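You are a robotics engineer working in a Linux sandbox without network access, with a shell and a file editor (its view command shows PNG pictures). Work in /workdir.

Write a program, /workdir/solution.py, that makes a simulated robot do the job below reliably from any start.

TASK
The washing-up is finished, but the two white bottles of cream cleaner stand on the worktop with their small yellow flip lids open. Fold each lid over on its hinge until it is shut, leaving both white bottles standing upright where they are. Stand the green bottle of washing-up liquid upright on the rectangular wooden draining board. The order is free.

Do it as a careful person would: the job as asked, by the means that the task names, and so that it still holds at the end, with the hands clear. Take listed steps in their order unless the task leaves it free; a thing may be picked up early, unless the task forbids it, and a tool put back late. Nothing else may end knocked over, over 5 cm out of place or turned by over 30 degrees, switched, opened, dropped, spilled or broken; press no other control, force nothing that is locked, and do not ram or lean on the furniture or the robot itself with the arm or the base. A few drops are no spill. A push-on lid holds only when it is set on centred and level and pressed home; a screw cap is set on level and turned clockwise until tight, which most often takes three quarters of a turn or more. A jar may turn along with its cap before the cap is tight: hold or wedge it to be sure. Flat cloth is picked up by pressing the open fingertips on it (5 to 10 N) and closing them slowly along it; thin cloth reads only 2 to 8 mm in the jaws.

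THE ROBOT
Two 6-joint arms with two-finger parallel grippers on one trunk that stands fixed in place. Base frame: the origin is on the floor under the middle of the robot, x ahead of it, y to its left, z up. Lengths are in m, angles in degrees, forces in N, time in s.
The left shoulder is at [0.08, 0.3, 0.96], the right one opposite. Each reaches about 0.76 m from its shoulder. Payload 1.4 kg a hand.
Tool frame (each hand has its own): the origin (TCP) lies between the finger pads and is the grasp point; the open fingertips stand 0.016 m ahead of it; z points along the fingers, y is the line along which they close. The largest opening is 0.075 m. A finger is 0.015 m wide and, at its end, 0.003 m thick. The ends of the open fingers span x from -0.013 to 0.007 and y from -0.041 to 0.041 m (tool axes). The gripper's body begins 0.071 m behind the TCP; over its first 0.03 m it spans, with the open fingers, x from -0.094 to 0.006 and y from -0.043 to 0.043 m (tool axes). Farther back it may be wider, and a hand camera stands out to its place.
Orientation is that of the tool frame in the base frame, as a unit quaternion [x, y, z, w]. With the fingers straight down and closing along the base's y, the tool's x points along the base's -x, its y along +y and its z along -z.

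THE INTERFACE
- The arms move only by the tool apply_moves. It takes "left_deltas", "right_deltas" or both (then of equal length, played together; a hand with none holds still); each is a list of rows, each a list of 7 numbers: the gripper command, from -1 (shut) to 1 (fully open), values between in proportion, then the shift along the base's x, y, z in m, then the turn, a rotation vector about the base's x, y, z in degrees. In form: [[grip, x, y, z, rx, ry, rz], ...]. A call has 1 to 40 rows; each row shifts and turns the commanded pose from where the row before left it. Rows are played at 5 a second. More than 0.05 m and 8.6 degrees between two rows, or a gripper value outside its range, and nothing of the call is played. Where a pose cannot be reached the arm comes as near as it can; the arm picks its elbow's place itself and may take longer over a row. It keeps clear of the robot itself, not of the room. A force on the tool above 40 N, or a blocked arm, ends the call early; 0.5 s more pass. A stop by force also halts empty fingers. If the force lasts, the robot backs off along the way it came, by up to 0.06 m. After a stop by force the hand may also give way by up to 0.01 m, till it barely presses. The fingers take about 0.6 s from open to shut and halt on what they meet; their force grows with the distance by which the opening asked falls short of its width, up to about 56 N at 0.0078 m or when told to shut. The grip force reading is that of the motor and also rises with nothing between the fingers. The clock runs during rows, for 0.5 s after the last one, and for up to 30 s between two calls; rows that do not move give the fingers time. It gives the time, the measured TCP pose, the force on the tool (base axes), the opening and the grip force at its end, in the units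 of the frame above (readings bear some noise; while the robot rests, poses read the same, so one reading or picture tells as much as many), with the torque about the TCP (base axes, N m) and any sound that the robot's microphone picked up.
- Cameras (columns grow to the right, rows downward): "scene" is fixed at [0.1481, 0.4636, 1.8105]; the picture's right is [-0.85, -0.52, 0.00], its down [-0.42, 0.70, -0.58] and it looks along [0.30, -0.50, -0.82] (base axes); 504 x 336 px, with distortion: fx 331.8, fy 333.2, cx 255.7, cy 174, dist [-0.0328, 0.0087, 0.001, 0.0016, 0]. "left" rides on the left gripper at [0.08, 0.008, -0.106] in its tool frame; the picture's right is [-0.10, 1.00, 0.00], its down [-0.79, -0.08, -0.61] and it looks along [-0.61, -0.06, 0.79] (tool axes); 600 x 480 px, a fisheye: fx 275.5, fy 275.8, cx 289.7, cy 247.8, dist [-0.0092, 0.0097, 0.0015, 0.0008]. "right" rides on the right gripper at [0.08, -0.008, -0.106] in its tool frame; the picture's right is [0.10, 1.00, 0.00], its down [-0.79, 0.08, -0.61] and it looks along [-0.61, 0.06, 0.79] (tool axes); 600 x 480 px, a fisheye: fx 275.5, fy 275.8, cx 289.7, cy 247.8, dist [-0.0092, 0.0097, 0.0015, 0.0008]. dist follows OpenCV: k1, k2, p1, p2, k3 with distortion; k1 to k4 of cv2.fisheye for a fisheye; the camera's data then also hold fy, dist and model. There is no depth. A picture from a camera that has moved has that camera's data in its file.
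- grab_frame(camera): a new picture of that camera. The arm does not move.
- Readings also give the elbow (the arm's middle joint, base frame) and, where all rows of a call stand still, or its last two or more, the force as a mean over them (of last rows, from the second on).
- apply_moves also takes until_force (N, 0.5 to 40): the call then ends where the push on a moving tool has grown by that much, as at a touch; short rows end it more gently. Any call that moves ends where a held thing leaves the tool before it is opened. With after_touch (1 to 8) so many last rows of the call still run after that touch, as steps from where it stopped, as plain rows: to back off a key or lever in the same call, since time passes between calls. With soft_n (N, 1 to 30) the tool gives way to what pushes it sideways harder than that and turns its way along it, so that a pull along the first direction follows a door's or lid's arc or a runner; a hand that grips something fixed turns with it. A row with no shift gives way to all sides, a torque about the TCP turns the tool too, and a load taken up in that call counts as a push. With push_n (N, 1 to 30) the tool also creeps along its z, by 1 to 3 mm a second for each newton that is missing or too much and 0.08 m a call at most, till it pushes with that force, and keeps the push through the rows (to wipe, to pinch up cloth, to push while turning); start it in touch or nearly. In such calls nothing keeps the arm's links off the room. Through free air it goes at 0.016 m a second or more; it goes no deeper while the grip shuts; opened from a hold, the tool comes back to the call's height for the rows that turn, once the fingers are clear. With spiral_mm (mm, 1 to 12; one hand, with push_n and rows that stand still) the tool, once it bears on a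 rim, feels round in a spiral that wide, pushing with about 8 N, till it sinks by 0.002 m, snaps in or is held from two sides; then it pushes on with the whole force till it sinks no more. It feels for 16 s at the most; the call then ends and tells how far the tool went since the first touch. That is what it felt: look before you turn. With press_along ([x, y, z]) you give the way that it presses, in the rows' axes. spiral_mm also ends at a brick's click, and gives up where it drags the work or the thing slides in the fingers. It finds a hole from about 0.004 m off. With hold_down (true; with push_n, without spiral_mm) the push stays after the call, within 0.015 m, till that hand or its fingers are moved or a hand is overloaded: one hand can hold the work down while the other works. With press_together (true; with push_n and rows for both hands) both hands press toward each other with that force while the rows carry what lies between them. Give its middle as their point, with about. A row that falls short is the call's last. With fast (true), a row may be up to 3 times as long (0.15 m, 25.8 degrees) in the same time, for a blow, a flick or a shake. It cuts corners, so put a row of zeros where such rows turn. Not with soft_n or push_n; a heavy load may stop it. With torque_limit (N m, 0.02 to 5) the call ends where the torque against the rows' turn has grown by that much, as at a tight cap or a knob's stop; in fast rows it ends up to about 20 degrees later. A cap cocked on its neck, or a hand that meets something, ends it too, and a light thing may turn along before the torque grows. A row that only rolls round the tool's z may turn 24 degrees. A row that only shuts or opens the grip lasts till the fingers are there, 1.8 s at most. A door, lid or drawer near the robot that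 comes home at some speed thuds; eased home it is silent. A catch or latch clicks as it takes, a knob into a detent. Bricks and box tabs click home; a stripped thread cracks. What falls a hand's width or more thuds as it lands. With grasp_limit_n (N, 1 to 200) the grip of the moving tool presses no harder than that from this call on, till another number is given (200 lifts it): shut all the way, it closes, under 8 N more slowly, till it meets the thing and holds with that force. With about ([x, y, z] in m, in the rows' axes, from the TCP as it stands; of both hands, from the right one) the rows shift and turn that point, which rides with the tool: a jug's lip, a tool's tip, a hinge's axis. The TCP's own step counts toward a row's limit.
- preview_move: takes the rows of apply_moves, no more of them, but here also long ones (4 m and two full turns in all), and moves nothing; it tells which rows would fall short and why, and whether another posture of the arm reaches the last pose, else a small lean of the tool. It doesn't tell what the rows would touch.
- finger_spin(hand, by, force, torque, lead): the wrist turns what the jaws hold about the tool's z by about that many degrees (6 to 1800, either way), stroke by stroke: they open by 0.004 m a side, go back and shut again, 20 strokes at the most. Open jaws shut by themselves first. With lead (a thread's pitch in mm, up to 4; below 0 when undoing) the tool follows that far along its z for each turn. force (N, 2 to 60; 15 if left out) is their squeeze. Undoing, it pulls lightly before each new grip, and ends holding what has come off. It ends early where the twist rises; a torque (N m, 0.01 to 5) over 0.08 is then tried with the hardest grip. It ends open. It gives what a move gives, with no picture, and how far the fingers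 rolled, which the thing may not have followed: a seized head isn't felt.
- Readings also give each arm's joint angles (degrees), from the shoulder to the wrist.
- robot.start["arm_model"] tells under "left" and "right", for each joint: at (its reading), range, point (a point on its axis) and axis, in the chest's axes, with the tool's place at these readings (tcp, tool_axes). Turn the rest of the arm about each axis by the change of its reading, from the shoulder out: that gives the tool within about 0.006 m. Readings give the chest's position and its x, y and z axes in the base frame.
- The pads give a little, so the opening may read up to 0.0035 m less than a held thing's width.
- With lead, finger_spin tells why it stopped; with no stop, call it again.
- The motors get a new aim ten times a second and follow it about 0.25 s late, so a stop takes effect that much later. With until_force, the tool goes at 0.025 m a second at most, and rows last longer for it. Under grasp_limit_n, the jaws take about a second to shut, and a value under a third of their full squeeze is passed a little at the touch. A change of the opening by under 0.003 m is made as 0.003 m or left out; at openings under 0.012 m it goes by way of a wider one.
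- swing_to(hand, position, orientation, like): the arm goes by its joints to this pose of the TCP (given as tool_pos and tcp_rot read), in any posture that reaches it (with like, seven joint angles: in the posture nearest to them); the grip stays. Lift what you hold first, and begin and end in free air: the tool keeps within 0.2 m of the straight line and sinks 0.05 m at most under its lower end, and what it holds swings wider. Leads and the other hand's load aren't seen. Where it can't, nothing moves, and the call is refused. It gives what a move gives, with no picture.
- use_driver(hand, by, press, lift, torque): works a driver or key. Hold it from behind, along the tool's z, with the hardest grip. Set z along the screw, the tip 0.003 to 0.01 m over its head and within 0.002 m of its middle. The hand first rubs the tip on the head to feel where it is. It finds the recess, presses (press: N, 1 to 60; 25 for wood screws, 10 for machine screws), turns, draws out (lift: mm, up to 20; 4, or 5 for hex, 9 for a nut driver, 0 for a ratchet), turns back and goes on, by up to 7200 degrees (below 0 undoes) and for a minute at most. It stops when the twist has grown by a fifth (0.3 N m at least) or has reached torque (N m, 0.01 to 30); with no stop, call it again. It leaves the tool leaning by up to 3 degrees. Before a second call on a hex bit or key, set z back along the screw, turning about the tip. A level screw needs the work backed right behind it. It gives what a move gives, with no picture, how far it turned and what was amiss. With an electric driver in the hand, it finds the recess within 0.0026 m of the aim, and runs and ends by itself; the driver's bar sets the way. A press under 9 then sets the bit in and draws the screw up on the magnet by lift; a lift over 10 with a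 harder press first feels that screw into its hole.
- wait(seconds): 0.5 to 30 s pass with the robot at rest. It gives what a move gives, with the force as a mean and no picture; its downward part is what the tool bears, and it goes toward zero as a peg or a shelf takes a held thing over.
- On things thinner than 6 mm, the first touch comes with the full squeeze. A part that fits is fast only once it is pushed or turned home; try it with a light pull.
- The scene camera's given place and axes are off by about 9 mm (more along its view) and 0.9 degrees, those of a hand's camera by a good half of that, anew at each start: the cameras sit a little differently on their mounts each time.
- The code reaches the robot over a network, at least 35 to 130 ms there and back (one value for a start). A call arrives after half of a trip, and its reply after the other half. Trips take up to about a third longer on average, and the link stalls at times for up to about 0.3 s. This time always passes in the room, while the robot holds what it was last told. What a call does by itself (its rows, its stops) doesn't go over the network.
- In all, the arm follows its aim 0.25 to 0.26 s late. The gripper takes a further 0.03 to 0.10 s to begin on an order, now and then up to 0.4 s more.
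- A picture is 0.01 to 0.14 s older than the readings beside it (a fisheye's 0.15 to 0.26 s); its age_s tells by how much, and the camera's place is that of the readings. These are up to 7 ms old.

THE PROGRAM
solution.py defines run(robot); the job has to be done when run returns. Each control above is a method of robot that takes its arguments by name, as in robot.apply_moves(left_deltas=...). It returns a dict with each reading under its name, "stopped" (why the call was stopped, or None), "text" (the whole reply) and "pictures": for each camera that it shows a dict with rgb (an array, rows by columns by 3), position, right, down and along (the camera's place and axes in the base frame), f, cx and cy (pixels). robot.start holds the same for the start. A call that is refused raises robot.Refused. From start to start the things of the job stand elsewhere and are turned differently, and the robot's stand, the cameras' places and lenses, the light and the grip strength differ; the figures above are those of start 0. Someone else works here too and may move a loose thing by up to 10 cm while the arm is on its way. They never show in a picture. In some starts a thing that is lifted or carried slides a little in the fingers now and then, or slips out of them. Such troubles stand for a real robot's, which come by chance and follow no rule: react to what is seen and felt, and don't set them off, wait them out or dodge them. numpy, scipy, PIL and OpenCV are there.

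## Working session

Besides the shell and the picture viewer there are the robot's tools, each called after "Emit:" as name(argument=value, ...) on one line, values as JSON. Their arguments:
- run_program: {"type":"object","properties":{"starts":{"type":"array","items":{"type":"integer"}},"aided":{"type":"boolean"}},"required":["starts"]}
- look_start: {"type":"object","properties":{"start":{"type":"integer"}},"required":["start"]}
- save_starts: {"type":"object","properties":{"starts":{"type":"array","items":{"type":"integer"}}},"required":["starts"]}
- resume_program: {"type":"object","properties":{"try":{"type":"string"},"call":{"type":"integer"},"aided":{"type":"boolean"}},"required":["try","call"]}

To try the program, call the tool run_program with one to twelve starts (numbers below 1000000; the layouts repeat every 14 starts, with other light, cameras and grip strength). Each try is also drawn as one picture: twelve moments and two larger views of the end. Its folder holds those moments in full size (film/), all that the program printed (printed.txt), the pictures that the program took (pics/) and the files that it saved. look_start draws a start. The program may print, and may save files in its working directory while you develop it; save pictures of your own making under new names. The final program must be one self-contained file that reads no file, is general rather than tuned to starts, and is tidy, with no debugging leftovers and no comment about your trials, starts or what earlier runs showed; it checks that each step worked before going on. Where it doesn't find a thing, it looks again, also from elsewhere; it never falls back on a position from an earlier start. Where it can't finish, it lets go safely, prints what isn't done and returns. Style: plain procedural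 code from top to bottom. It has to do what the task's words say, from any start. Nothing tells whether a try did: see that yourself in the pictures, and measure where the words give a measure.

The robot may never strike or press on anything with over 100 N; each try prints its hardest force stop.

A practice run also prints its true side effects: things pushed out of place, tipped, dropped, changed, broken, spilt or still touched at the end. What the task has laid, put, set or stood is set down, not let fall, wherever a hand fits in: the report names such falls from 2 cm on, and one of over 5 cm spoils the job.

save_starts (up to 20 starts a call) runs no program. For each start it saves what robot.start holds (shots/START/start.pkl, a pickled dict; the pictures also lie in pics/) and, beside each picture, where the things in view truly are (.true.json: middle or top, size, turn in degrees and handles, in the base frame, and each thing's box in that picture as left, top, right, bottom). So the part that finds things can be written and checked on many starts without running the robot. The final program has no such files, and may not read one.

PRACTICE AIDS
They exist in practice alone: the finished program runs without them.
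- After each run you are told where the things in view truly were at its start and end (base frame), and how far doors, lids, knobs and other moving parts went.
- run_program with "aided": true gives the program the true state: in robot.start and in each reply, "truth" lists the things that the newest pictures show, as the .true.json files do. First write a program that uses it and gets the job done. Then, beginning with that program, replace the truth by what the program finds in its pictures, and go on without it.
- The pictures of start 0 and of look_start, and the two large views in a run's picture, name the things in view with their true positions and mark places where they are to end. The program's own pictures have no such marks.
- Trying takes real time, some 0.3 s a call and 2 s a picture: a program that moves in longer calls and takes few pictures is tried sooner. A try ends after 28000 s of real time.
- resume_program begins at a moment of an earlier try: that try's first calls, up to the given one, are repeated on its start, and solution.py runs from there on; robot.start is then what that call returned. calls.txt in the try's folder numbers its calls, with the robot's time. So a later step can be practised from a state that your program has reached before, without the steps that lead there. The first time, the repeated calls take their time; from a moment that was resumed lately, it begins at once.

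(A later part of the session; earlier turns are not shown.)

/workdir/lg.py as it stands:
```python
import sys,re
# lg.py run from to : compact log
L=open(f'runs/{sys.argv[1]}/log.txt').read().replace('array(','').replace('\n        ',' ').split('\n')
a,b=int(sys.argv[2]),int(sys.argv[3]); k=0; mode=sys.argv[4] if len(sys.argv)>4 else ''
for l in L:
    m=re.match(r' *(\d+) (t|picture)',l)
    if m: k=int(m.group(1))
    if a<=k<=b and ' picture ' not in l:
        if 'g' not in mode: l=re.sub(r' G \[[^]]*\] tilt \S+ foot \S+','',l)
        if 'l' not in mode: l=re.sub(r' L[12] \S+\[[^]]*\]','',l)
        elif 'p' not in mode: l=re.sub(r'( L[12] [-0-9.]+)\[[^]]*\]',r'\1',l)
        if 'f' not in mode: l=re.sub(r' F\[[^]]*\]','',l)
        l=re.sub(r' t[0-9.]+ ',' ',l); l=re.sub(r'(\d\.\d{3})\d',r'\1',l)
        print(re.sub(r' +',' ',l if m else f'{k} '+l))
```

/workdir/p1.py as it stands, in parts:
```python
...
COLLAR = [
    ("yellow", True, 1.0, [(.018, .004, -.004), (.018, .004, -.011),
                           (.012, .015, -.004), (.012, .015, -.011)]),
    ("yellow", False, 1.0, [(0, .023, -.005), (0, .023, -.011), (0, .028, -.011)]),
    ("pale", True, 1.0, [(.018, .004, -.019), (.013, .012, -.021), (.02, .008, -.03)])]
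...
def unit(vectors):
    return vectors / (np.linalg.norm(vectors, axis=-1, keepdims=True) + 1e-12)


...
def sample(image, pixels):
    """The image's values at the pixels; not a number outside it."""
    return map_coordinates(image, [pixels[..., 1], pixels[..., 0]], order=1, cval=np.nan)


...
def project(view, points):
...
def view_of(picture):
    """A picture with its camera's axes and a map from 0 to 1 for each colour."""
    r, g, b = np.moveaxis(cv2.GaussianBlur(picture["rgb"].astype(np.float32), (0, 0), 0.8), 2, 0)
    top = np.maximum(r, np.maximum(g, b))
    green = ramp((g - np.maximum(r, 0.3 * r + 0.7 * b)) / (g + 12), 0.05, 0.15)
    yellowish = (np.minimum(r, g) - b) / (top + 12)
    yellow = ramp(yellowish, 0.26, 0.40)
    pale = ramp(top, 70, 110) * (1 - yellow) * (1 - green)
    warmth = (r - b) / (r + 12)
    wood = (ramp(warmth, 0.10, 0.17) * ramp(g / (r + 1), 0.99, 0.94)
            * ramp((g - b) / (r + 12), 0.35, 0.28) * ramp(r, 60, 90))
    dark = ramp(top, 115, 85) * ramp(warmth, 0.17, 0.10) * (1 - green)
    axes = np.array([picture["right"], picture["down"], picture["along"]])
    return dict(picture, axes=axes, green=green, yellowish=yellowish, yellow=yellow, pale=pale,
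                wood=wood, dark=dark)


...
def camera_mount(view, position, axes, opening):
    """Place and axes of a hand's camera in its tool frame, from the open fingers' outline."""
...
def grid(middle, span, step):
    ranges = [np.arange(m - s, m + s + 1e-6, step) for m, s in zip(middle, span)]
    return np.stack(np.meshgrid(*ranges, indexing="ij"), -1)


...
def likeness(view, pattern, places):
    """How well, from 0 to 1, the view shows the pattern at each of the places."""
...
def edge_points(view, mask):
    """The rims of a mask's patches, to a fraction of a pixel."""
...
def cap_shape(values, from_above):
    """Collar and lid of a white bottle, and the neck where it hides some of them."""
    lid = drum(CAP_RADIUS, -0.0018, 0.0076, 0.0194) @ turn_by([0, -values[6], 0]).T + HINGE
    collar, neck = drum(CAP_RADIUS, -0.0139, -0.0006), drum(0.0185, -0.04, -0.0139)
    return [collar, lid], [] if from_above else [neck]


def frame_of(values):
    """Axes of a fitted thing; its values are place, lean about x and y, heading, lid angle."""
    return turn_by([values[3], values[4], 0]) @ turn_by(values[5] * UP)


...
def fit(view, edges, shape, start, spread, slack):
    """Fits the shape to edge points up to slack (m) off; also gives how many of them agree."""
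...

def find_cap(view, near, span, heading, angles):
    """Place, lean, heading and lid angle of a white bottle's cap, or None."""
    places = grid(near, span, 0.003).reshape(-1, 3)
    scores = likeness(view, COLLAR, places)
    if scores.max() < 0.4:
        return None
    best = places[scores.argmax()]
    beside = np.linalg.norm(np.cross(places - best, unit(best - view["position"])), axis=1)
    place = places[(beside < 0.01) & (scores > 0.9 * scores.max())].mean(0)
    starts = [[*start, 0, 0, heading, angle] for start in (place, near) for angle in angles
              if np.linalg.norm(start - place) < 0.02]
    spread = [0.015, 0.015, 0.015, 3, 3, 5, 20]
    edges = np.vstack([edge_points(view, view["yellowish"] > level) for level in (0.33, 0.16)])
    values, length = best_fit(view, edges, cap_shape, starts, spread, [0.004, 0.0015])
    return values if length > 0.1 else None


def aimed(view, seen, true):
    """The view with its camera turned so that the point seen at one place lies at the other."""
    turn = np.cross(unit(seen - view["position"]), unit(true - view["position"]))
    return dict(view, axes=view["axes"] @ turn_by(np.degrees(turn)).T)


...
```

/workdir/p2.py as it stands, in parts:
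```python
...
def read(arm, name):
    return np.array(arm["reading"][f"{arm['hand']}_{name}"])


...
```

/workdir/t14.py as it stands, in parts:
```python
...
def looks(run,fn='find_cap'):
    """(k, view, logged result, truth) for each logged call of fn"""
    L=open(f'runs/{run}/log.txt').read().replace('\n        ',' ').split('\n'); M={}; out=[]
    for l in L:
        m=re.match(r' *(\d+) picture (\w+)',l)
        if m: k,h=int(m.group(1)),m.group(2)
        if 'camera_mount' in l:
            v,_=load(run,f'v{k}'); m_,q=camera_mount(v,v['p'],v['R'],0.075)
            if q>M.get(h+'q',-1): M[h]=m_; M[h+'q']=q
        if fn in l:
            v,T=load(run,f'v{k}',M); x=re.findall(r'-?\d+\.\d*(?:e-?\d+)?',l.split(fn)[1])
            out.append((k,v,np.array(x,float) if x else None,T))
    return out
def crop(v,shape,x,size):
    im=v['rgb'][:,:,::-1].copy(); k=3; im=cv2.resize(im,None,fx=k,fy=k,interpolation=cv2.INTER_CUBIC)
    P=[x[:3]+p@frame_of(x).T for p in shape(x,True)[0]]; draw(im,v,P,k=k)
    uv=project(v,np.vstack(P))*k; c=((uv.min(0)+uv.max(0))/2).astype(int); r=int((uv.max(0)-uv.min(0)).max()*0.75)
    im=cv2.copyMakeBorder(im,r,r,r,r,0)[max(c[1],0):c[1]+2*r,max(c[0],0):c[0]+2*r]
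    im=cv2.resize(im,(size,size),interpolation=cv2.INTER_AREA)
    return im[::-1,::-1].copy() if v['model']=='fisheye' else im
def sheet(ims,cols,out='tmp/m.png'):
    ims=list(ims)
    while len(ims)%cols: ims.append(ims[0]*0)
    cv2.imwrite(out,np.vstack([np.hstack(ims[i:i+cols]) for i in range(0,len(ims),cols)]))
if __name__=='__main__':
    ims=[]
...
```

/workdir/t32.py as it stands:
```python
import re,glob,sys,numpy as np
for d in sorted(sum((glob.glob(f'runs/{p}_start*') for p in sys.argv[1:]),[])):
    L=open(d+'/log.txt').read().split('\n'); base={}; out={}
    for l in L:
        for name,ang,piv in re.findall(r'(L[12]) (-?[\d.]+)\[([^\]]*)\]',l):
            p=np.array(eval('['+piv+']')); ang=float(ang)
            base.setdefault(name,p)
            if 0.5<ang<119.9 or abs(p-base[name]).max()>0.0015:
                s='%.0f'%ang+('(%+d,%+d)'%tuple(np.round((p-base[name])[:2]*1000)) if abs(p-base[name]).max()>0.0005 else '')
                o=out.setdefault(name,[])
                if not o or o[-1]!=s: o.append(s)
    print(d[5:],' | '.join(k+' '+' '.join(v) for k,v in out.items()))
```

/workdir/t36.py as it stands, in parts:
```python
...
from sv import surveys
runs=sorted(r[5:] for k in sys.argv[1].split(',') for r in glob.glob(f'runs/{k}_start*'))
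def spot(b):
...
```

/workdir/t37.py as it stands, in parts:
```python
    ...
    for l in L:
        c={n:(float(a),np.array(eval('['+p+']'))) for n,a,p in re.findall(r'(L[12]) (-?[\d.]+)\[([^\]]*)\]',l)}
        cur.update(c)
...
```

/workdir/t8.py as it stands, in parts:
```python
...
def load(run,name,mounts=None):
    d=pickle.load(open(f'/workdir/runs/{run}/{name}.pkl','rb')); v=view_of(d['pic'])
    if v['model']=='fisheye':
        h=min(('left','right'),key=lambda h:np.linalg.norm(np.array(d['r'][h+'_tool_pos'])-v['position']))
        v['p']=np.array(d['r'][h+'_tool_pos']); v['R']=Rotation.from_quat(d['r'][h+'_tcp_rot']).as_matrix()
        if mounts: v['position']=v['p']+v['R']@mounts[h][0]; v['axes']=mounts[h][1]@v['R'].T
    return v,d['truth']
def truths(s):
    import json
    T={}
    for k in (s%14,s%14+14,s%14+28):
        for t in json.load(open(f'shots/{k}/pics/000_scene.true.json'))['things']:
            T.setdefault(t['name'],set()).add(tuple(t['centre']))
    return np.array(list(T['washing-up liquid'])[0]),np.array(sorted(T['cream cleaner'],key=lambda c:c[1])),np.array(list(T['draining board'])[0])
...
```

```bash
cd /workdir; python3 sm.py 036; python3 t32.py 036; python3 t34.py 036 | grep -v '^[lr] '; python3 lg.py 036_start78 14 50 gl | cut -c1-170
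```

```text
036_start78 mount0.85 S w30 34:nog S l-60! S r-60! | 
036_start79 S w29 31:nog S l-60! r-60! | 
036_start80 S w29 S l-60! r-60! | 
036_start81 mount0.74 S w30 mount0.72 S l-60 l-70 l-80! l-60! | 
036_start82 mount0.84 S w30 mount0.83 S mount0.79 mount0.78 l-60! r-60 r-70! | 
036_start83 mount0.84 12:nog S w30 mount0.87 31:nog S mount0.85 mount0.85 l-60! r-60! | 
036_start84 mount0.82 S w29 mount0.82 S mount0.88 mount0.83 l-60! r-60! | 
036_start85 S w30 31:nog S l-60 l-70! r-60! | 
036_start86 mount0.83 S w30 mount0.84 S mount0.85 mount0.71 l-60! r-60! | 
036_start87 S w29 34:nog S l-60 l-70! l-60! | 
036_start88 S w29 S l-60! r-60! | 
036_start89 mount0.74 S w29 mount0.74 S mount0.84 mount0.74 l-60! r-60! | 
036_start78 L1 82 60 26 8 | L2 101 70 15 5
036_start79 L1 82 53 15 5 | L2 80 54 20 7
036_start80 L1 84 52 20 5 | L2 76 51 14 5
036_start81 L1 93 61 23 5 24 5 | L2 88 57 20 5
036_start82 L1 84 56 22 5 | L2 84 54 15 5 -0(-2,+0)
036_start83 L1 83 56 15 5 | L2 83 56 18 5
036_start84 L1 80 52 20 5 | L2 66 48 27 5
036_start85 L1 89 55 10 5 17 5 | L2 84 57 24 5
036_start86 L1 76 51 21 5 | L2 78 49 28 5
036_start87 L1 88 60 18 5 19 5 | L2 84 60 24 5
036_start88 L1 76 48 17 5 | L2 84 53 26 9
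036_start89 L1 78 54 18 5 | L2 79 50 15 5
60 24 shut 20 rock []
70 4 shut 3 rock [('start82', 'r', 54, 5, 0, -2, 0)]
80 1 shut 1 rock []
before 0 6 s 60 n 21 shut 17 after [17, 18] rock []
before 6 12 s 60 n 3 shut 3 after [] rock []
 14 r n6 g1.00 d[41 80 79] r[0 0 5] -> [ 0.309 -0.199 1.216] y5.0 d38.6 r0.0 w0.075/0 L1 120.0 L2 120.0 G [0.405, -0.195, 1.012] tilt 0 foot 0.9
15 camera_mount 0.987048780487805
15 find_green [ 0.406 -0.202 1.096 1.126 0.772 128.493]
15 find_green [ 0.386 -0.213 1.096 -0.223 0.054 93.266]
15 find_green [ 0.402 -0.207 1.091 5.003 -0.603 94.001]
15 find_green [ 0.408 -0.197 1.092 1.208 -1.610 114.822]
15 find_whites [[0.558, 0.268, 1.105]), [0.53 , 0.068, 1.105])]
15 find_board ([ 0.754, -0.000, 0.91 ]), [ 0., -1., 0.]))
 16 r n5 g1.00 d[-35 -38 -99] r[ 2 -8 11] -> [ 0.272 -0.236 1.120] y16.1 d30.2 r0.2 w0.075/0 L1 120.0 L2 120.0 G [0.405, -0.195, 1.012] tilt 0 foot 0.9
17 find_green [ 0.405 -0.202 1.091 1.677 0.880 127.501]
 18 r n6 g1.00 d[ 60 14 -31] r[ 8 -29 0] -> [ 0.332 -0.222 1.089] y15.9 d-0.0 r0.0 w0.075/0 L1 120.0 L2 120.0 G [0.405, -0.195, 1.012] tilt 0 foot 0.9
19 find_green [ 0.411 -0.197 1.092 3.268 -0.011 -57.737 ]
 20 r n7 g1.00 d[79 25 1] r[0 0 0] -> [ 0.410 -0.199 1.081] y15.8 d0.9 r0.0 w0.075/0 L1 120.0 L2 120.0 G [0.405, -0.195, 1.012] tilt 0 foot 0.9
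 21 r n2 g1.00 d[0 2 8] r[ 0 -1 0] -> [ 0.411 -0.197 1.089] y16.3 d0.0 r-0.1 w0.075/0 L1 120.0 L2 120.0 G [0.405, -0.195, 1.012] tilt 0 foot 0.9
22 find_green [ 0.409 -0.193 1.095 3.450 0.553 125.153]
 23 r n4 g-1.00 d[0 0 0] r[0 0 0] -> [ 0.411 -0.195 1.090] y17.2 d-0.2 r0.4 w0.030/56 L1 120.0 L2 120.0 G [0.405, -0.196, 1.013] tilt 0 foot 0.9
 24 r n32 g-1.00 d[303 95 14] r[-1 1 0] -> [ 0.719 -0.101 1.112] y16.3 d-0.6 r-0.3 w0.029/56 L1 120.0 L2 120.0 G [0.715, -0.105, 1.033] tilt 1 foot 0.92
 25 r n4 g0.10 d[0 0 0] r[0 0 0] -> [ 0.719 -0.101 1.112] y16.3 d-0.6 r-0.3 w0.040/0 L1 120.0 L2 120.0 G [0.714, -0.109, 1.032] tilt 0 foot 0.92
 26 r n4 g1.00 d[0 0 0] r[0 0 0] -> [ 0.719 -0.101 1.112] y16.2 d-0.6 r-0.2 w0.074/0 L1 120.0 L2 120.0 G [0.714, -0.109, 1.032] tilt 0 foot 0.92
 27 r n14 g1.00 d[-364 -106 0] r[0 0 0] -> [ 0.353 -0.204 1.112] y16.3 d-0.3 r-0.2 w0.074/0 L1 120.0 L2 120.0 G [0.714, -0.109, 1.032] tilt 0 foot 0.92
 28 r n7 g1.00 d[-84 -76 27] r[ -5 38 -16] -> [ 0.268 -0.281 1.134] y0.4 d38.4 r-0.5 w0.074/0 L1 120.0 L2 120.0 G [0.714, -0.109, 1.032] tilt 0 foot 0.92
 29 r n2 g1.00 d[1 2 6] r[ 1 0 -1] -> [ 0.270 -0.280 1.140] y0.1 d38.0 r0.2 w0.074/0 L1 120.0 L2 120.0 G [0.714, -0.109, 1.032] tilt 0 foot 0.92
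 33 r n5 g1.00 d[39 81 79] r[0 0 5] -> [ 0.309 -0.199 1.218] y5.0 d38.0 r0.2 w0.074/0 L1 120.0 L2 120.0 G [0.714, -0.109, 1.032] tilt 0 foot 0.92
34 find_green [ 0.707 -0.131 1.110 0.732 0.176 128.587]
34 find_green [ 0.698 -0.131 1.116 0.728 0.149 129.749]
34 find_green None
34 find_green [ 0.703 -0.127 1.118 0.847 -0.131 127.949]
34 find_whites [[0.546, 0.256, 1.105]), [0.526, 0.064, 1.105])]
34 find_board ([ 0.731, -0.006, 0.91 ]), [-0.052, -0.998, 0. ]))
 35 r n5 g1.00 d[-40 -80 -79] r[ 0 0 -5] -> [ 0.268 -0.280 1.142] y-0.2 d38.5 r0.1 w0.074/0 L1 120.0 L2 120.0 G [0.714, -0.109, 1.032] tilt 0 foot 0.92
 36 l n6 g1.00 d[126 -11 14] r[-3 -9 25] -> [0.395 0.269 1.148] y-5.4 d29.1 r0.2 w0.075/0 L1 120.0 L2 120.0 G [0.714, -0.109, 1.032] tilt 0 foot 0.92
37 find_cap [ 0.528 0.267 1.122 1.893 -2.437 -1.266 117.269]
 38 l n8 g1.00 d[31 43 23] r[ -9 -19 -38] -> [0.426 0.311 1.172] y-43.6 d7.2 r-0.9 w0.075/0 L1 120.0 L2 120.0 G [0.714, -0.109, 1.032] tilt 0 foot 0.92
39 find_cap [ 0.530 0.274 1.116 3.373 -2.605 -0.720 119.896]
 40 l n4 g-0.95 d[0 0 0] r[0 0 0] -> [0.428 0.312 1.176] y-43.7 d6.9 r-0.2 w0.001/0 L1 120.0 L2 120.0 G [0.714, -0.109, 1.032] tilt 0 foot 0.92
 41 l n4 g-0.95 d[ 21 -26 -63] r[1 1 0] -> [0.445 0.285 1.116] y-44.1 d7.7 r0.5 w0.001/0 L1 120.0 L2 120.0 G [0.714, -0.109, 1.032] tilt 0 foot 0.92
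 42 l n2 g-0.95 d[ 4 0 -4] r[0 1 0] -> [0.450 0.287 1.107] y-44.3 d8.4 r-0.7 w0.001/0 L1 120.0 L2 120.0 G [0.714, -0.109, 1.032] tilt 0 foot 0.92
 43 l n12 g-0.95 d[40 -4 45] r[ 0 -1 0] -> [0.491 0.282 1.153] y-44.2 d7.8 r0.6 w0.001/0 L1 82.0 L2 120.0 G [0.714, -0.109, 1.032] tilt 0 foot 0.92
44 find_cap [ 0.530 0.268 1.115 2.036 -4.323 -2.03 80.313]
 45 l n4 g-0.95 d[12 0 0] r[0 1 0] -> [0.501 0.282 1.152] y-43.7 d8.1 r-0.4 w0.001/0 L1 60.0 L2 120.0 G [0.714, -0.109, 1.032] tilt 0 foot 0.92
 46 l n6 g-0.95 d[23 1 -4] r[0 0 0] -> [0.522 0.282 1.147] y-43.9 d8.1 r-0.4 w0.001/0 L1 25.9 L2 120.0 G [0.714, -0.109, 1.032] tilt 0 foot 0.92
 47 l n4 g-0.95 d[ 4 1 -17] r[0 0 0] -> [0.529 0.284 1.138] y-43.7 d7.6 r0.8 w0.001/0 L1 7.8 L2 120.0 G [0.714, -0.109, 1.032] tilt 0 foot 0.92
 48 l n3 g-0.95 d[-3 -3 38] r[0 1 0] -> [0.526 0.282 1.168] y-44.0 d8.0 r-0.1 w0.001/0 L1 7.5 L2 120.0 G [0.714, -0.109, 1.032] tilt 0 foot 0.92
49 find_cap [ 0.531 0.270 1.113 2.297 -2.172 -2.699 8.319]
 50 l n2 g-0.95 d[ 0 -4 4] r[0 0 0] -> [0.526 0.278 1.172] y-44.2 d8.0 r-0.0 w0.001/0 L1 7.5 L2 120.0 G [0.714, -0.109, 1.032] tilt 0 foot 0.92
```

```bash
cd /workdir; python3 lg.py 036_start78 55 100 l | grep -v find_green | cut -c1-120; echo; python3 lg.py 036_start84 54 70 l | cut -c1-120
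```

```text
 55 l n7 g-0.95 d[-157 -37 -41] r[18 24 13] -> [0.269 0.283 1.137] y-30.6 d37.7 r-0.3 w0.001/0 L1 -0.0 L2 120.0
 56 l n4 g1.00 d[0 0 0] r[0 0 0] -> [0.268 0.282 1.137] y-30.5 d37.7 r-0.4 w0.075/0 L1 -0.0 L2 120.0
 57 r n11 g1.00 d[140 253 12] r[ 3 -10 38] -> [ 0.408 -0.032 1.151] y37.3 d28.6 r-0.1 w0.074/0 L1 -0.0 L2 120.0
58 find_cap [ 0.474 0.036 1.109 -3.035 6.164 10.647 145.523]
 59 r n8 g1.00 d[13 -3 18] r[ 18 -11 41] -> [ 0.420 -0.030 1.171] y79.4 d7.6 r0.3 w0.074/0 L1 -0.0 L2 120.0
60 find_cap [ 0.491 0.018 1.104 -1.228 -0.219 5.834 132.604]
 61 r n4 g-0.95 d[0 0 0] r[0 0 0] -> [ 0.421 -0.030 1.172] y79.6 d7.2 r-0.1 w0.001/0 L1 -0.0 L2 120.0
 62 r n4 g-0.95 d[ -2 27 -69] r[-1 0 -1] -> [ 0.420 -0.004 1.109] y79.3 d7.5 r-0.7 w0.001/0 L1 -0.0 L2 120.0
 63 r n2 g-0.95 d[-1 1 -6] r[0 1 0] -> [ 0.419 -0.002 1.103] y78.8 d7.9 r-0.1 w0.001/0 L1 -0.0 L2 120.0
 64 r n11 g-0.95 d[41 5 39] r[0 0 0] -> [0.458 0.004 1.138] y79.2 d8.4 r0.6 w0.001/0 L1 -0.0 L2 120.0
65 find_cap [ 0.485 0.029 1.097 6.555 -6.366 3.896 76.753]
 66 r n5 g-0.95 d[15 -1 3] r[ 0 -1 0] -> [0.473 0.002 1.140] y78.9 d8.0 r0.2 w0.001/0 L1 -0.0 L2 120.0
 67 r n6 g-0.95 d[22 3 -4] r[0 0 0] -> [0.494 0.004 1.137] y79.2 d8.2 r-0.3 w0.001/0 L1 -0.0 L2 120.0
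 68 r n5 g-0.95 d[ 2 0 -19] r[0 0 0] -> [0.496 0.005 1.123] y79.2 d7.8 r-0.4 w0.001/0 L1 -0.0 L2 120.0
 69 r n3 g-0.95 d[ 1 0 40] r[0 0 0] -> [0.496 0.005 1.159] y79.1 d8.0 r0.0 w0.001/0 L1 -0.0 L2 120.0
70 find_cap [ 0.502 0.033 1.102 1.203 3.471 -0.139 41.995]
 71 r n2 g-0.95 d[1 1 5] r[0 0 0] -> [0.498 0.005 1.163] y79.1 d7.9 r-0.1 w0.001/0 L1 -0.0 L2 120.0
 72 r n4 g-0.95 d[-69 -56 3] r[0 0 0] -> [ 0.433 -0.048 1.163 ] y79.0 d8.0 r0.8 w0.001/0 L1 -0.0 L2 120.0
73 find_cap [ 0.504 0.049 1.100 -0.458 2.280 7.589 126.197]
 74 r n13 g-0.95 d[-164 -232 -23] r[-21 24 -77] -> [ 0.268 -0.281 1.139] y0.6 d38.5 r-0.1 w0.001/0 L1 -0.0 L2 120.0
 75 r n4 g1.00 d[0 0 0] r[0 0 0] -> [ 0.267 -0.282 1.140] y-0.1 d38.6 r-0.4 w0.075/0 L1 -0.0 L2 120.0
 76 r n2 g1.00 d[3 3 0] r[ 0 -1 0] -> [ 0.268 -0.280 1.141] y0.3 d37.7 r0.2 w0.075/0 L1 -0.0 L2 120.0
 79 l n6 g1.00 d[ 2 -103 83] r[ 1 0 -3] -> [0.271 0.178 1.219] y-33.1 d38.0 r0.2 w0.075/0 L1 -0.0 L2 120.0
 81 l n6 g1.00 d[ -1 102 -79] r[0 0 3] -> [0.266 0.279 1.141] y-30.0 d38.6 r-0.1 w0.075/0 L1 -0.0 L2 120.0
 82 r n4 g1.00 d[42 11 78] r[ 0 0 12] -> [ 0.312 -0.267 1.22 ] y11.4 d37.6 r0.0 w0.075/0 L1 -0.0 L2 120.0
83 find_whites [[0.546, 0.256, 1.105]), [0.522, 0.052, 1.105])]
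83 find_board ([ 0.732, -0.009 , 0.91 ]), [-0.052, -0.998, 0. ]))
 84 r n5 g1.00 d[-42 -13 -80] r[ 0 0 -11] -> [ 0.269 -0.280 1.139] y0.4 d38.6 r-0.1 w0.075/0 L1 -0.0 L2 120.0
 85 r n11 g1.00 d[133 241 15] r[ 4 -10 37] -> [ 0.400 -0.042 1.154] y36.8 d28.1 r0.2 w0.075/0 L1 -0.0 L2 120.0
86 find_cap [ 0.470 0.032 1.113 -1.983 5.932 11.939 147.825]
 87 r n8 g1.00 d[19 1 18] r[ 17 -11 42] -> [ 0.418 -0.038 1.169] y79.4 d8.4 r0.5 w0.075/0 L1 -0.0 L2 120.0
88 find_cap [ 0.506 0.060 1.099 -0.051 2.648 8.153 123.260]
 89 r n4 g-0.95 d[0 0 0] r[0 0 0] -> [ 0.419 -0.038 1.171] y79.6 d7.9 r0.1 w0.001/0 L1 -0.0 L2 120.0
 90 r n5 g-0.95 d[ 15 74 -70] r[ 0 0 -1] -> [0.436 0.034 1.106] y78.8 d7.7 r-1.0 w0.001/0 L1 -0.0 L2 120.0
 91 r n2 g-0.95 d[-2 1 -5] r[0 1 0] -> [0.434 0.035 1.099] y79.0 d7.9 r0.3 w0.001/0 L1 -0.0 L2 120.0
 92 r n11 g-0.95 d[43 7 38] r[0 0 0] -> [0.474 0.043 1.136] y79.3 d8.1 r0.2 w0.001/0 L1 -0.0 L2 101.1
93 find_cap [ 0.513 0.067 1.101 -2.313 2.968 -0.774 98.834]
 94 r n5 g-0.95 d[16 0 0] r[0 0 0] -> [0.489 0.044 1.138] y79.5 d8.1 r0.2 w0.001/0 L1 -0.0 L2 70.4
 95 r n6 g-0.95 d[22 2 -8] r[0 0 0] -> [0.511 0.046 1.129] y78.6 d7.9 r-0.3 w0.001/0 L1 -0.0 L2 15.3
 96 r n4 g-0.95 d[ 1 1 -16] r[0 0 0] -> [0.513 0.047 1.124] y78.8 d7.1 r-1.2 w0.001/0 L1 -0.0 L2 5.1
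 97 r n3 g-0.95 d[ 1 -1 33] r[-1 1 0] -> [0.514 0.045 1.145] y79.1 d9.0 r1.3 w0.001/0 L1 -0.0 L2 5.2
 98 r n2 g-0.95 d[ 0 1 12] r[ 1 -1 0] -> [0.515 0.046 1.153] y79.0 d8.3 r0.5 w0.001/0 L1 -0.0 L2 5.2
99 find_cap [ 0.513 0.070 1.103 -2.347 4.281 12.588 7.180]
100 r n2 g-0.95 d[ 6 11 8] r[ 0 -1 0] -> [0.522 0.053 1.167] y79.0 d7.5 r-0.8 w0.001/0 L1 -0.0 L2 5.2

 54 l n4 g1.00 d[0 0 0] r[0 0 0] -> [0.266 0.280 1.139] y-30.2 d38.4 r-0.3 w0.075/0 L1 -0.0 L2 120.0
 55 r n9 g1.00 d[142 171 14] r[ 3 -10 29] -> [ 0.408 -0.109 1.148] y28.5 d28.4 r0.4 w0.074/0 L1 -0.0 L2 120.0
56 find_cap [ 0.532 -0.041 1.13 -1.605 0.925 2.178 124.748]
 57 r n8 g1.00 d[48 7 35] r[ 15 -14 40] -> [ 0.456 -0.097 1.186] y69.3 d7.9 r0.1 w0.074/0 L1 -0.0 L2 120.0
58 find_cap [ 0.532 -0.048 1.124 -3.564 -1.389 -0.800 123.858]
 59 r n4 g-0.95 d[0 0 0] r[0 0 0] -> [ 0.456 -0.097 1.186] y69.3 d7.8 r0.1 w0.001/0 L1 -0.0 L2 120.0
 60 r n4 g-0.95 d[ 1 35 -65] r[ 0 0 -1] -> [ 0.459 -0.063 1.130] y68.6 d7.5 r-1.4 w0.001/0 L1 -0.0 L2 120.0
 61 r n2 g-0.95 d[-2 1 -8] r[0 1 0] -> [ 0.458 -0.062 1.120] y68.8 d8.0 r0.1 w0.001/0 L1 -0.0 L2 120.0
 62 r n11 g-0.95 d[41 2 40] r[0 0 0] -> [ 0.498 -0.058 1.156] y68.7 d8.2 r0.5 w0.001/0 L1 -0.0 L2 66.1
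63 find_cap [ 0.527 -0.050 1.122 -0.815 -5.485 1.106 65.380]
 64 r n4 g-0.95 d[13 -2 4] r[ 0 -1 0] -> [ 0.511 -0.060 1.161 ] y68.6 d8.0 r0.2 w0.001/0 L1 -0.0 L2 47.7
 65 r n6 g-0.95 d[21 -1 -5] r[0 0 0] -> [ 0.532 -0.060 1.157] y68.6 d7.7 r-0.1 w0.001/0 L1 -0.0 L2 27.2
 66 r n5 g-0.95 d[ 2 -2 -18] r[0 0 0] -> [ 0.535 -0.061 1.143] y68.5 d7.6 r-0.4 w0.001/0 L1 -0.0 L2 4.9
 67 r n3 g-0.95 d[-1 2 40] r[0 1 0] -> [ 0.534 -0.061 1.179] y68.6 d8.2 r-0.0 w0.001/0 L1 -0.0 L2 5.0
68 find_cap [ 0.530 -0.049 1.117 -3.027 -2.557 9.278 7.201]
 69 r n2 g-0.95 d[-1 1 -3] r[0 0 0] -> [ 0.534 -0.060 1.179] y68.8 d8.1 r-0.1 w0.001/0 L1 -0.0 L2 5.0
 70 r n3 g-0.95 d[ 0 0 -60] r[0 0 0] -> [ 0.532 -0.063 1.174] y68.9 d8.3 r0.4 w0.001/0 TAP click L1 -0.0 L2 -0.0
```

```bash
cd /workdir; cat > t38.py <<'E'
from t14 import *
run=sys.argv[1]; ks=list(map(int,sys.argv[2:])); ims=[]; ms=[]
for k,v,x,T in looks(run):
    if k in ks and x is not None:
        ims.append(crop(v,cap_shape,x,300)); cv2.putText(ims[-1],str(k),(3,14),0,0.5,(0,0,255),1)
        w=dict(v,rgb=np.repeat((np.clip(v['yellowish'],0,1)*300).clip(0,255).astype(np.uint8)[...,None],3,2)); ms.append(crop(w,cap_shape,x,300))
sheet(ims+ms,len(ims))
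E
OMP_NUM_THREADS=1 python3 t38.py 036_start78 58 60 86 88
```

```text
(no output)
```

View /workdir/tmp/m.png

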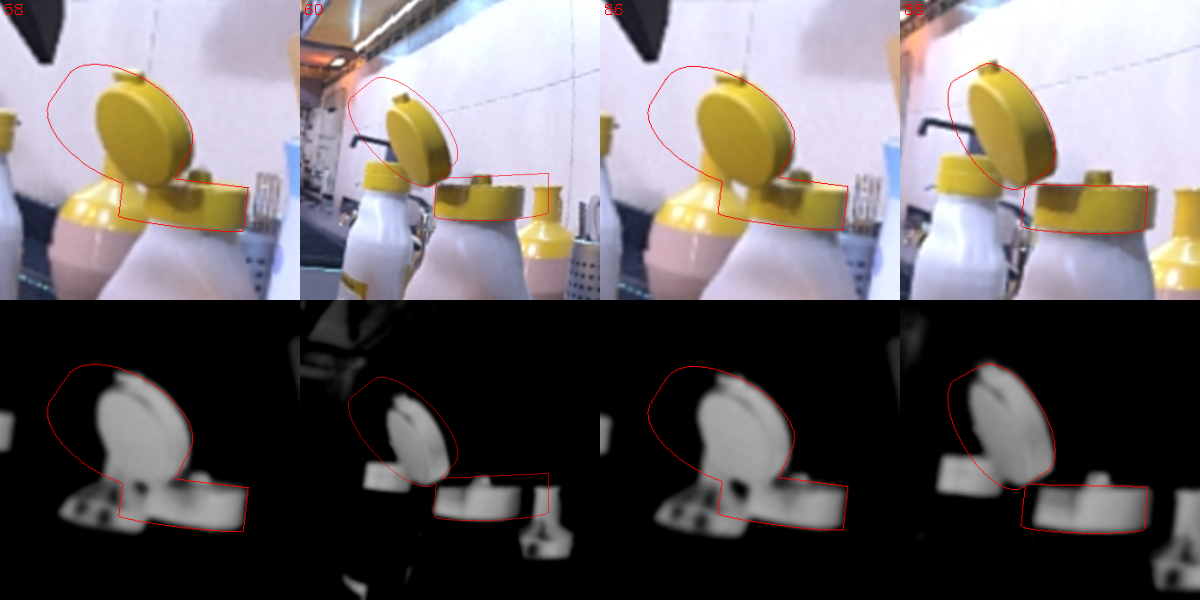

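```bash
cd /workdir
cat > t39.py <<'E'
from t14 import *
import multiprocessing as mp
def job(run):
    f=f'tmp/caps_{run}.pkl'
    if os.path.exists(f): return
    L=open(f'runs/{run}/log.txt').read().replace('\n        ',' ').split('\n'); M={}; out=[]; cur={}; best={}
    _,W,B=truths(int(run.split('start')[1]))
    for l in L:
        m=re.match(r' *(\d+) picture (\w+)',l)
        if m: k,h=int(m.group(1)),m.group(2)
        cur.update({n:float(a) for n,a,p in re.findall(r'(L[12]) (-?[\d.]+)\[([^\]]*)\]',l)})
        if 'camera_mount' in l and float(l.split()[-1])>best.get(h,(-1,))[0]: best[h]=(float(l.split()[-1]),k)
        if 'find_cap' in l:
            if M.get(h+'k')!=best[h][1]:
                v,_=load(run,f'v{best[h][1]}'); M[h],_=camera_mount(v,v['p'],v['R'],0.075); M[h+'k']=best[h][1]
            v,T=load(run,f'v{k}',M); x=np.array(re.findall(r'-?\d+\.\d*(?:e-?\d+)?',l.split('find_cap')[1]),float)
            aim=v['p']+v['R'][:,2]*(0.15 if v['R'][2,2]<-0.3 else 0.03)
            i=np.argmin(np.linalg.norm((W-aim)[:,:2],axis=1)); true=np.r_[W[i][:2],1.105]
            kind='first' if v['R'][2,2]<-0.3 else 'beside' if np.linalg.norm((v['p']-true)[:2])>0.065 else 'mid' if v['p'][0]<true[0]-0.025 else 'above'
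            out.append(dict(run=run,k=k,hand=h,mount=M[h],i=int(i),true=true,angle=cur.get('L1' if i else 'L2'),old=x,kind=kind))
    pickle.dump(out,open(f,'wb'))
if __name__=='__main__':
    runs=sorted(r[5:] for k in sys.argv[1].split(',') for r in glob.glob(f'runs/{k}_start*'))
    with mp.Pool(2) as p: p.map(job,runs,1)
    D=[d for r in runs for d in pickle.load(open(f'tmp/caps_{r}.pkl','rb'))]
    print(len(D))
    for d in D:
        o=[e['old'][:3] for e in D if e['run']==d['run'] and e['i']==d['i'] and e['hand']==d['hand'] and len(e['old']) and np.linalg.norm(e['old'][:3]-e['true'])<0.035]
        d['ref']=np.median(o,0) if o else d['true']
    pickle.dump(D,open('tmp/capset.pkl','wb'))
    for d in D:
        x=d['old']
        if not len(x) or np.linalg.norm(x[:3]-d['ref'])>0.012 or (d['angle'] is not None and abs(x[6]-d['angle'])>10): print(d['run'],d['k'],d['kind'],d['angle'],np.round((x[:3]-d['ref'])*1000) if len(x) else None,x[3:])
E
time OMP_NUM_THREADS=1 python3 t39.py 021,025,026,027,036
```

```text
425
021_start14 189 above 31.8 [-1. -2. -6.] [-5.834  -2.5938 12.8724 58.0984]
021_start14 192 beside 31.8 [-1. -4.  1.] [-3.324  -1.9186 -4.1244  4.1357]
021_start14 205 first 31.8 [ 9. 12.  6.] [-3.185   4.7017  2.7948 29.6061]
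021_start14 207 beside 31.8 [ 0. -3.  1.] [-2.0628 -3.8953  1.997  -0.0706]
025_start29 77 first 120.0 [ -6.   4. -20.] [  1.6242   3.1208   1.1964 112.7894]
025_start31 56 first 120.0 [-12.   0.  -5.] [  6.1628   1.3992  -2.0466 115.4512]
026_start14 54 first 120.0 [3. 8. 9.] [ -3.1427   3.7173   2.1769 128.9461]
026_start29 36 first 120.0 [ -6.   5. -18.] [  0.834    2.3353   1.4893 111.3075]
027_start49 35 first 120.0 [-11.  -7.  -1.] [  4.7193  -1.8915  -2.4952 115.8556]
036_start78 58 first 120.0 [-37. -27.   9.] [ -3.0353   6.164   10.6473 145.5232]
036_start78 60 beside 120.0 [-20. -45.   4.] [ -1.2287  -0.2192   5.8345 132.6041]
036_start78 65 beside 120.0 [-25. -34.  -4.] [ 6.5552 -6.3668  3.8969 76.7536]
036_start78 70 beside 120.0 [ -9. -30.   2.] [ 1.2032  3.4717 -0.1391 41.9952]
036_start78 73 beside 120.0 [ -6. -14.  -1.] [ -0.458    2.2806   7.5898 126.1974]
036_start78 86 first 120.0 [-41. -31.  12.] [ -1.9837   5.9328  11.9397 147.8259]
036_start85 34 first 120.0 [-11.   5. -16.] [  0.9238   3.9087   1.5081 115.4874]
036_start88 37 first 120.0 [ 4. -1. 10.] [  1.801    2.7844  -1.5502 130.0251]
real	0m11.812s
user	0m22.167s
sys	0m0.572s
```

```bash
cd /workdir; cp p1.py q1.py; python3 - <<'E'
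s=open('q1.py').read()
a=s.index('def find_cap'); b=s.index('def aimed')
s=s[:a]+'''def filled(view, cap):
    """The share of a fitted cap that shows yellow, or a dark finger before it."""
    points = np.vstack([0.75 * piece + 0.25 * piece.mean(0) for piece in cap_shape(cap, True)[0]])
    pixels = project(view, cap[:3] + points @ frame_of(cap).T)
    return np.mean((sample(view["yellowish"], pixels) > 0.16) | (sample(view["dark"], pixels) > 0.5))


def find_cap(view, near, span, heading, angles):
    """Place, lean, heading and lid angle of a white bottle's cap, or None."""
    places = grid(near, span, 0.003).reshape(-1, 3)
    scores = likeness(view, COLLAR, places)
    if scores.max() < 0.4:
        return None
    best = places[scores.argmax()]
    beside = np.linalg.norm(np.cross(places - best, unit(best - view["position"])), axis=1)
    ray = places[(beside < 0.01) & (scores > 0.9 * scores.max())].mean(0) - view["position"]
    starts = [view["position"] + ray * stretch for stretch in (0.85, 1, 1.15, 1.3)] + [near]
    starts = [[*start, 0, 0, heading, angle] for start in starts for angle in angles
              if np.all(np.abs(np.subtract(start, near)) < np.add(span, 0.01))]
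    spread = [0.015, 0.015, 0.015, 3, 3, 5, 20]
    edges = np.vstack([edge_points(view, view["yellowish"] > level) for level in (0.33, 0.16)])
    out=[]
    for start in starts:
        for slack in (0.004, 0.0015):
            values,count=fit(view, edges, cap_shape, start, spread, slack)
            out.append(np.r_[values,count,count * np.linalg.norm(values[:3] - view["position"]) / view["f"],filled(view,values),slack,start[6],np.linalg.norm(start[:3]-view['position'])/np.linalg.norm(ray)])
    return np.array(out)


'''+s[b:]
open('q1.py','w').write(s)
E
cat > t40.py <<'E'
from t14 import *
import multiprocessing as mp, q1
D=pickle.load(open('tmp/capset.pkl','rb'))
def job(n):
    d=D[n]; v,_=load(d['run'],f"v{d['k']}",{d['hand']:d['mount']}); rs=np.random.RandomState(n)
    span,err={'first':(0.06,0.03),'beside':(0.035,0.015),'mid':(0.02,0.007),'above':(0.012,0.005)}[d['kind']]
    near=d['ref']+rs.uniform(-err,err,3)*[1,1,0.6]; t=time.time()
    out=q1.find_cap(v,near,[span,span,min(span,0.045)],rs.normal()*2,(5,25) if d['kind']=='above' else (5,50,85,120))
    return out,time.time()-t
if __name__=='__main__':
    with mp.Pool(2) as p: R=p.map(job,range(len(D)),4)
    pickle.dump(R,open('tmp/capres.pkl','wb')); print(np.mean([r[1] for r in R]),np.max([r[1] for r in R]))
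E
time OMP_NUM_THREADS=1 python3 t40.py
```

```text
0.896006695803474 1.7454290390014648
real	3m12.596s
user	6m17.605s
sys	0m2.979s
```

```bash
cd /workdir; cat > t41.py <<'E'
import pickle,numpy as np
np.set_printoptions(precision=2,suppress=True,linewidth=170)
D=pickle.load(open('tmp/capset.pkl','rb')); R=pickle.load(open('tmp/capres.pkl','rb'))
for name,key in (('count',lambda o:o[:,7]),('length',lambda o:o[:,8]),('count*f4',lambda o:o[:,7]*o[:,9]**4),('len*f4',lambda o:o[:,8]*o[:,9]**4)):
    print('==',name); S={}
    for d,(o,t) in zip(D,R):
        if o is None or not len(o): print(d['run'],d['k'],d['kind'],'None'); continue
        x=o[key(o).argmax()]; e=(x[:3]-d['ref'])*1000
        S.setdefault(d['kind'],[]).append([np.linalg.norm(e),abs(x[6]-d['angle']),x[8],x[9]])
        if name in('count','len*f4') and (np.linalg.norm(e)>12 or abs(x[6]-d['angle'])>10): print(' ',d['run'],d['k'],d['kind'],d['angle'],e.round(),x[3:])
    for k,s in S.items():
        s=np.array(s); print(k.ljust(7),len(s),'err',np.percentile(s[:,0],[50,90,99]),'ang',np.percentile(s[:,1],[50,90,99]),'len',np.percentile(s[:,2],[0,2,10,50]),'filled',np.percentile(s[:,3],[0,2,10,50]))
B=np.vstack([o[np.linalg.norm(o[:,:3]-d['ref'],axis=1)>0.025] for d,(o,t) in zip(D,R) if o is not None and len(o)])
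print('bad fits',len(B),'len',np.percentile(B[:,8],[50,90,99,100]),'filled',np.percentile(B[:,9],[50,90,99,100]))
for l in (0.1,0.13,0.16,0.2):
    print(l,[int(np.sum((B[:,8]>l)&(B[:,9]>f))) for f in (0,0.8,0.85,0.9)])
E
python3 t41.py
```

```text
== count
  021_start14 205 first 31.8 [-3.  3.  7.] [ -2.29   2.09  -3.89  19.18 223.     0.22   0.97   0.     5.     0.85]
  021_start16 113 beside -0.0 [10. 10. -1.] [ -1.33  -6.12   5.2    3.08 277.     0.22   1.     0.     5.     1.15]
  025_start29 77 first 120.0 [ -6.   4. -20.] [  1.53   3.11   1.28 112.95 265.     0.3    1.     0.   120.     0.85]
  025_start31 56 first 120.0 [-12.   0.  -5.] [  6.12   1.41  -1.98 115.44 299.     0.3    1.     0.   120.     0.85]
  026_start29 36 first 120.0 [ -6.   5. -18.] [  0.76   2.32   1.59 111.47 251.     0.28   1.     0.   120.     0.85]
  027_start49 35 first 120.0 [-11.  -7.  -1.] [  4.5   -1.96  -2.32 115.85 299.     0.31   1.     0.   120.     0.85]
  027_start50 94 beside -0.0 [-36. -57.   1.] [ -2.03   3.45  -4.38  82.14 258.     0.11   0.45   0.    85.     0.85]
  036_start83 66 above 5.2 [-10. -17.  -0.] [  8.65  -4.91   1.66   2.22 345.     0.14   0.84   0.     5.     0.85]
  036_start85 34 first 120.0 [-12.   6. -16.] [  0.84   3.99   1.66 115.61 254.     0.3    1.     0.   120.     0.85]
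  036_start85 40 above 88.8 [ 1. -1.  0.] [  0.81   5.32   5.06  51.89 382.     0.22   0.73   0.    25.     0.85]
  036_start87 70 above 84.5 [-1.  2. -1.] [  5.4   -0.58   6.59  58.53 418.     0.22   0.81   0.    25.     0.85]
  036_start88 37 first 120.0 [ 4. -1. 10.] [  1.77   2.72  -1.6  130.06 257.     0.26   1.     0.   120.     0.85]
first   90 err [ 7.48 11.48 20.79] ang [ 1.2   4.87 10.34] len [0.22 0.24 0.28 0.3 ] filled [0.97 1.   1.   1.  ]
beside  182 err [ 2.02  5.97 11.  ] ang [1.2  3.34 7.72] len [0.11 0.18 0.19 0.26] filled [0.45 0.97 1.   1.  ]
above   131 err [2.7  6.41 9.21] ang [ 1.85  4.41 20.22] len [0.14 0.16 0.19 0.22] filled [0.73 0.84 0.98 1.  ]
mid     22 err [1.73 3.48 5.1 ] ang [1.75 3.42 5.35] len [0.19 0.2  0.2  0.28] filled [0.68 0.7  0.72 0.85]
== length
first   90 err [ 7.46 11.48 20.51] ang [ 1.2   4.59 10.34] len [0.22 0.24 0.28 0.3 ] filled [0.97 1.   1.   1.  ]
beside  182 err [ 2.08  6.21 16.29] ang [1.27 3.36 5.78] len [0.15 0.18 0.19 0.26] filled [0.84 0.97 1.   1.  ]
above   131 err [2.7  6.09 8.91] ang [ 1.82  4.45 20.22] len [0.16 0.16 0.19 0.22] filled [0.73 0.9  0.98 1.  ]
mid     22 err [1.73 3.48 5.1 ] ang [1.76 3.42 5.35] len [0.19 0.2  0.2  0.28] filled [0.68 0.7  0.72 0.85]
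== count*f4
first   90 err [ 7.48 11.48 20.79] ang [1.2  4.87 8.99] len [0.22 0.24 0.28 0.3 ] filled [1. 1. 1. 1.]
beside  182 err [ 2.02  5.99 13.64] ang [1.18 3.21 5.46] len [0.15 0.17 0.19 0.26] filled [0.9  0.99 1.   1.  ]
above   131 err [2.77 6.09 7.86] ang [ 1.94  3.88 20.22] len [0.16 0.16 0.18 0.22] filled [0.73 0.98 1.   1.  ]
mid     22 err [1.74 4.37 8.59] ang [ 1.75 12.2  22.32] len [0.15 0.16 0.18 0.26] filled [0.72 0.74 0.78 0.86]
== len*f4
  021_start14 192 beside 31.8 [12. 20.  0.] [ -2.36   0.91  -8.02  30.52 214.     0.17   1.     0.    50.     1.15]
  021_start14 207 beside 31.8 [  1. -13.   0.] [ -6.59  -0.84 -10.2   32.79 293.     0.18   0.9    0.    50.     0.89]
  021_start16 113 beside -0.0 [10. 10. -1.] [ -1.33  -6.12   5.2    3.08 277.     0.22   1.     0.     5.     1.15]
  021_start27 118 beside -0.0 [12. 17. -1.] [  3.25  -0.77   4.73   4.52 241.     0.2    1.     0.     5.     1.15]
  025_start29 77 first 120.0 [ -6.   4. -20.] [  1.53   3.11   1.28 112.95 265.     0.3    1.     0.   120.     0.85]
  025_start31 56 first 120.0 [-11.   0.  -5.] [  6.13   1.39  -2.01 115.44 299.     0.3    1.     0.   120.     1.  ]
  025_start37 91 beside 0.0 [ 7. 12. -1.] [  2.5   -0.71  -0.56   2.75 257.     0.2    1.     0.     5.     1.  ]
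  026_start29 36 first 120.0 [ -5.   5. -18.] [  0.86   2.23   1.47 110.93 251.     0.28   1.     0.    85.     1.  ]
  026_start42 70 beside -0.0 [ 7. 11. -0.] [  2.27  -5.15  -1.43   3.44 270.     0.2    1.     0.     5.     1.15]
  027_start41 71 beside 0.0 [ 9. 13. -2.] [  2.57  -0.13   0.41   3.51 265.     0.21   1.     0.     5.     1.  ]
  027_start49 35 first 120.0 [-11.  -7.  -1.] [  4.65  -1.94  -2.41 115.73 299.     0.31   1.     0.   120.     1.15]
  027_start50 94 beside -0.0 [-10. -13.  -1.] [  0.99  -2.1    3.11  -1.79 245.     0.15   0.92   0.     5.     1.14]
  036_start79 62 mid 80.2 [-1. -3. -0.] [ -0.48  -0.95  -4.98  67.9  346.     0.18   0.84   0.    50.     0.9 ]
  036_start80 63 mid 75.7 [-1. -1.  1.] [ -0.94   0.08  -8.53  57.8  396.     0.19   0.86   0.    50.     0.85]
  036_start82 62 mid 83.9 [ 8. 12.  3.] [  2.59   0.59   1.39  81.21 281.     0.16   0.86   0.    85.     1.  ]
  036_start83 61 mid 83.2 [ 6. 13.  4.] [  1.64  -1.69   1.11  77.33 260.     0.15   0.78   0.    85.     1.  ]
  036_start84 73 beside -0.0 [ 7. 11.  1.] [ -1.96  -0.95  -1.16   5.14 229.     0.17   1.     0.     5.     1.  ]
  036_start85 34 first 120.0 [-11.   5. -16.] [  0.95   4.     1.53 115.44 254.     0.3    1.     0.   120.     1.  ]
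  036_start85 40 above 88.8 [ 1. -1.  0.] [  0.81   5.32   5.06  51.89 382.     0.22   0.73   0.    25.     0.85]
  036_start85 67 mid 84.0 [ 6. 14.  4.] [ -0.85  -4.77   0.41  74.19 217.     0.13   0.86   0.    85.     1.  ]
  036_start87 70 above 84.5 [-1.  2. -1.] [  5.4   -0.58   6.59  58.53 418.     0.22   0.81   0.    25.     0.85]
  036_start88 37 first 120.0 [ 4. -1. 10.] [  1.77   2.72  -1.6  130.06 257.     0.26   1.     0.   120.     0.85]
  036_start89 62 mid 78.8 [-1. -1.  0.] [ -3.33   1.37  -8.48  55.3  405.     0.2    0.84   0.    50.     1.  ]
first   90 err [ 7.46 11.48 20.51] ang [1.2  4.59 9.17] len [0.22 0.24 0.28 0.3 ] filled [1. 1. 1. 1.]
beside  182 err [ 2.08  6.27 17.69] ang [1.26 3.34 5.39] len [0.15 0.17 0.19 0.26] filled [0.9 1.  1.  1. ]
above   131 err [2.77 6.03 7.86] ang [ 1.91  3.88 20.22] len [0.16 0.16 0.18 0.22] filled [0.73 0.98 1.   1.  ]
mid     22 err [ 2.04 14.54 15.66] ang [ 1.8  12.05 22.32] len [0.13 0.14 0.16 0.26] filled [0.78 0.79 0.8  0.86]
bad fits 1372 len [0.07 0.14 0.21 0.23] filled [0.75 1.   1.   1.  ]
0.1 [369, 223, 200, 158]
0.13 [201, 133, 119, 102]
0.16 [104, 93, 89, 83]
0.2 [29, 29, 29, 29]
```

```bash
cd /workdir; cat > t41.py <<'E'
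import pickle,numpy as np
np.set_printoptions(precision=2,suppress=True,linewidth=170)
D=pickle.load(open('tmp/capset.pkl','rb')); R=pickle.load(open('tmp/capres.pkl','rb'))
K={'count':lambda o:o[:,7],'length':lambda o:o[:,8],'count*f':lambda o:o[:,7]*o[:,9],'count*f2':lambda o:o[:,7]*o[:,9]**2,'len*f':lambda o:o[:,8]*o[:,9],'geo':lambda o:np.sqrt(o[:,7]*o[:,8]),'geo*f':lambda o:np.sqrt(o[:,7]*o[:,8])*o[:,9]}
for name,key in K.items():
  for sub in ('all','no.85'):
    bad=[]
    for d,(o,t) in zip(D,R):
        if d['kind']=='above' and d['angle']>45: continue
        if sub!='all': o=o[np.abs(o[:,12]-0.85)>1e-6]
        x=o[key(o).argmax()]; e=np.linalg.norm(x[:3]-d['ref'])*1000; a=abs(x[6]-d['angle'])
        lim={'first':25,'beside':8 if d['angle']>20 else 25,'mid':15,'above':9}[d['kind']]
        if e>lim or a>(15 if d['angle']>20 else 7): bad.append('%s:%d %s %dmm %d°'%(d['run'][:3]+d['run'][9:],d['k'],d['kind'][0],e,a))
    print(name,sub,bad)
E
python3 t41.py
```

```text
count all ['02750:94 b 67mm 82°', '03683:66 a 19mm 2°', '03686:65 a 9mm 1°']
count no.85 ['03686:65 a 9mm 1°']
length all ['03686:65 a 9mm 1°']
length no.85 ['03686:65 a 9mm 1°']
count*f all ['03686:65 a 9mm 1°']
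count*f no.85 ['03686:65 a 9mm 1°']
count*f2 all ['03680:63 m 1mm 17°', '03686:65 a 9mm 1°', '03689:62 m 1mm 23°']
count*f2 no.85 ['03686:65 a 9mm 1°', '03689:62 m 1mm 23°']
len*f all ['03686:65 a 9mm 1°']
len*f no.85 ['03686:65 a 9mm 1°']
geo all ['03686:65 a 9mm 1°']
geo no.85 ['03686:65 a 9mm 1°']
geo*f all ['03686:65 a 9mm 1°']
geo*f no.85 ['03686:65 a 9mm 1°']
```

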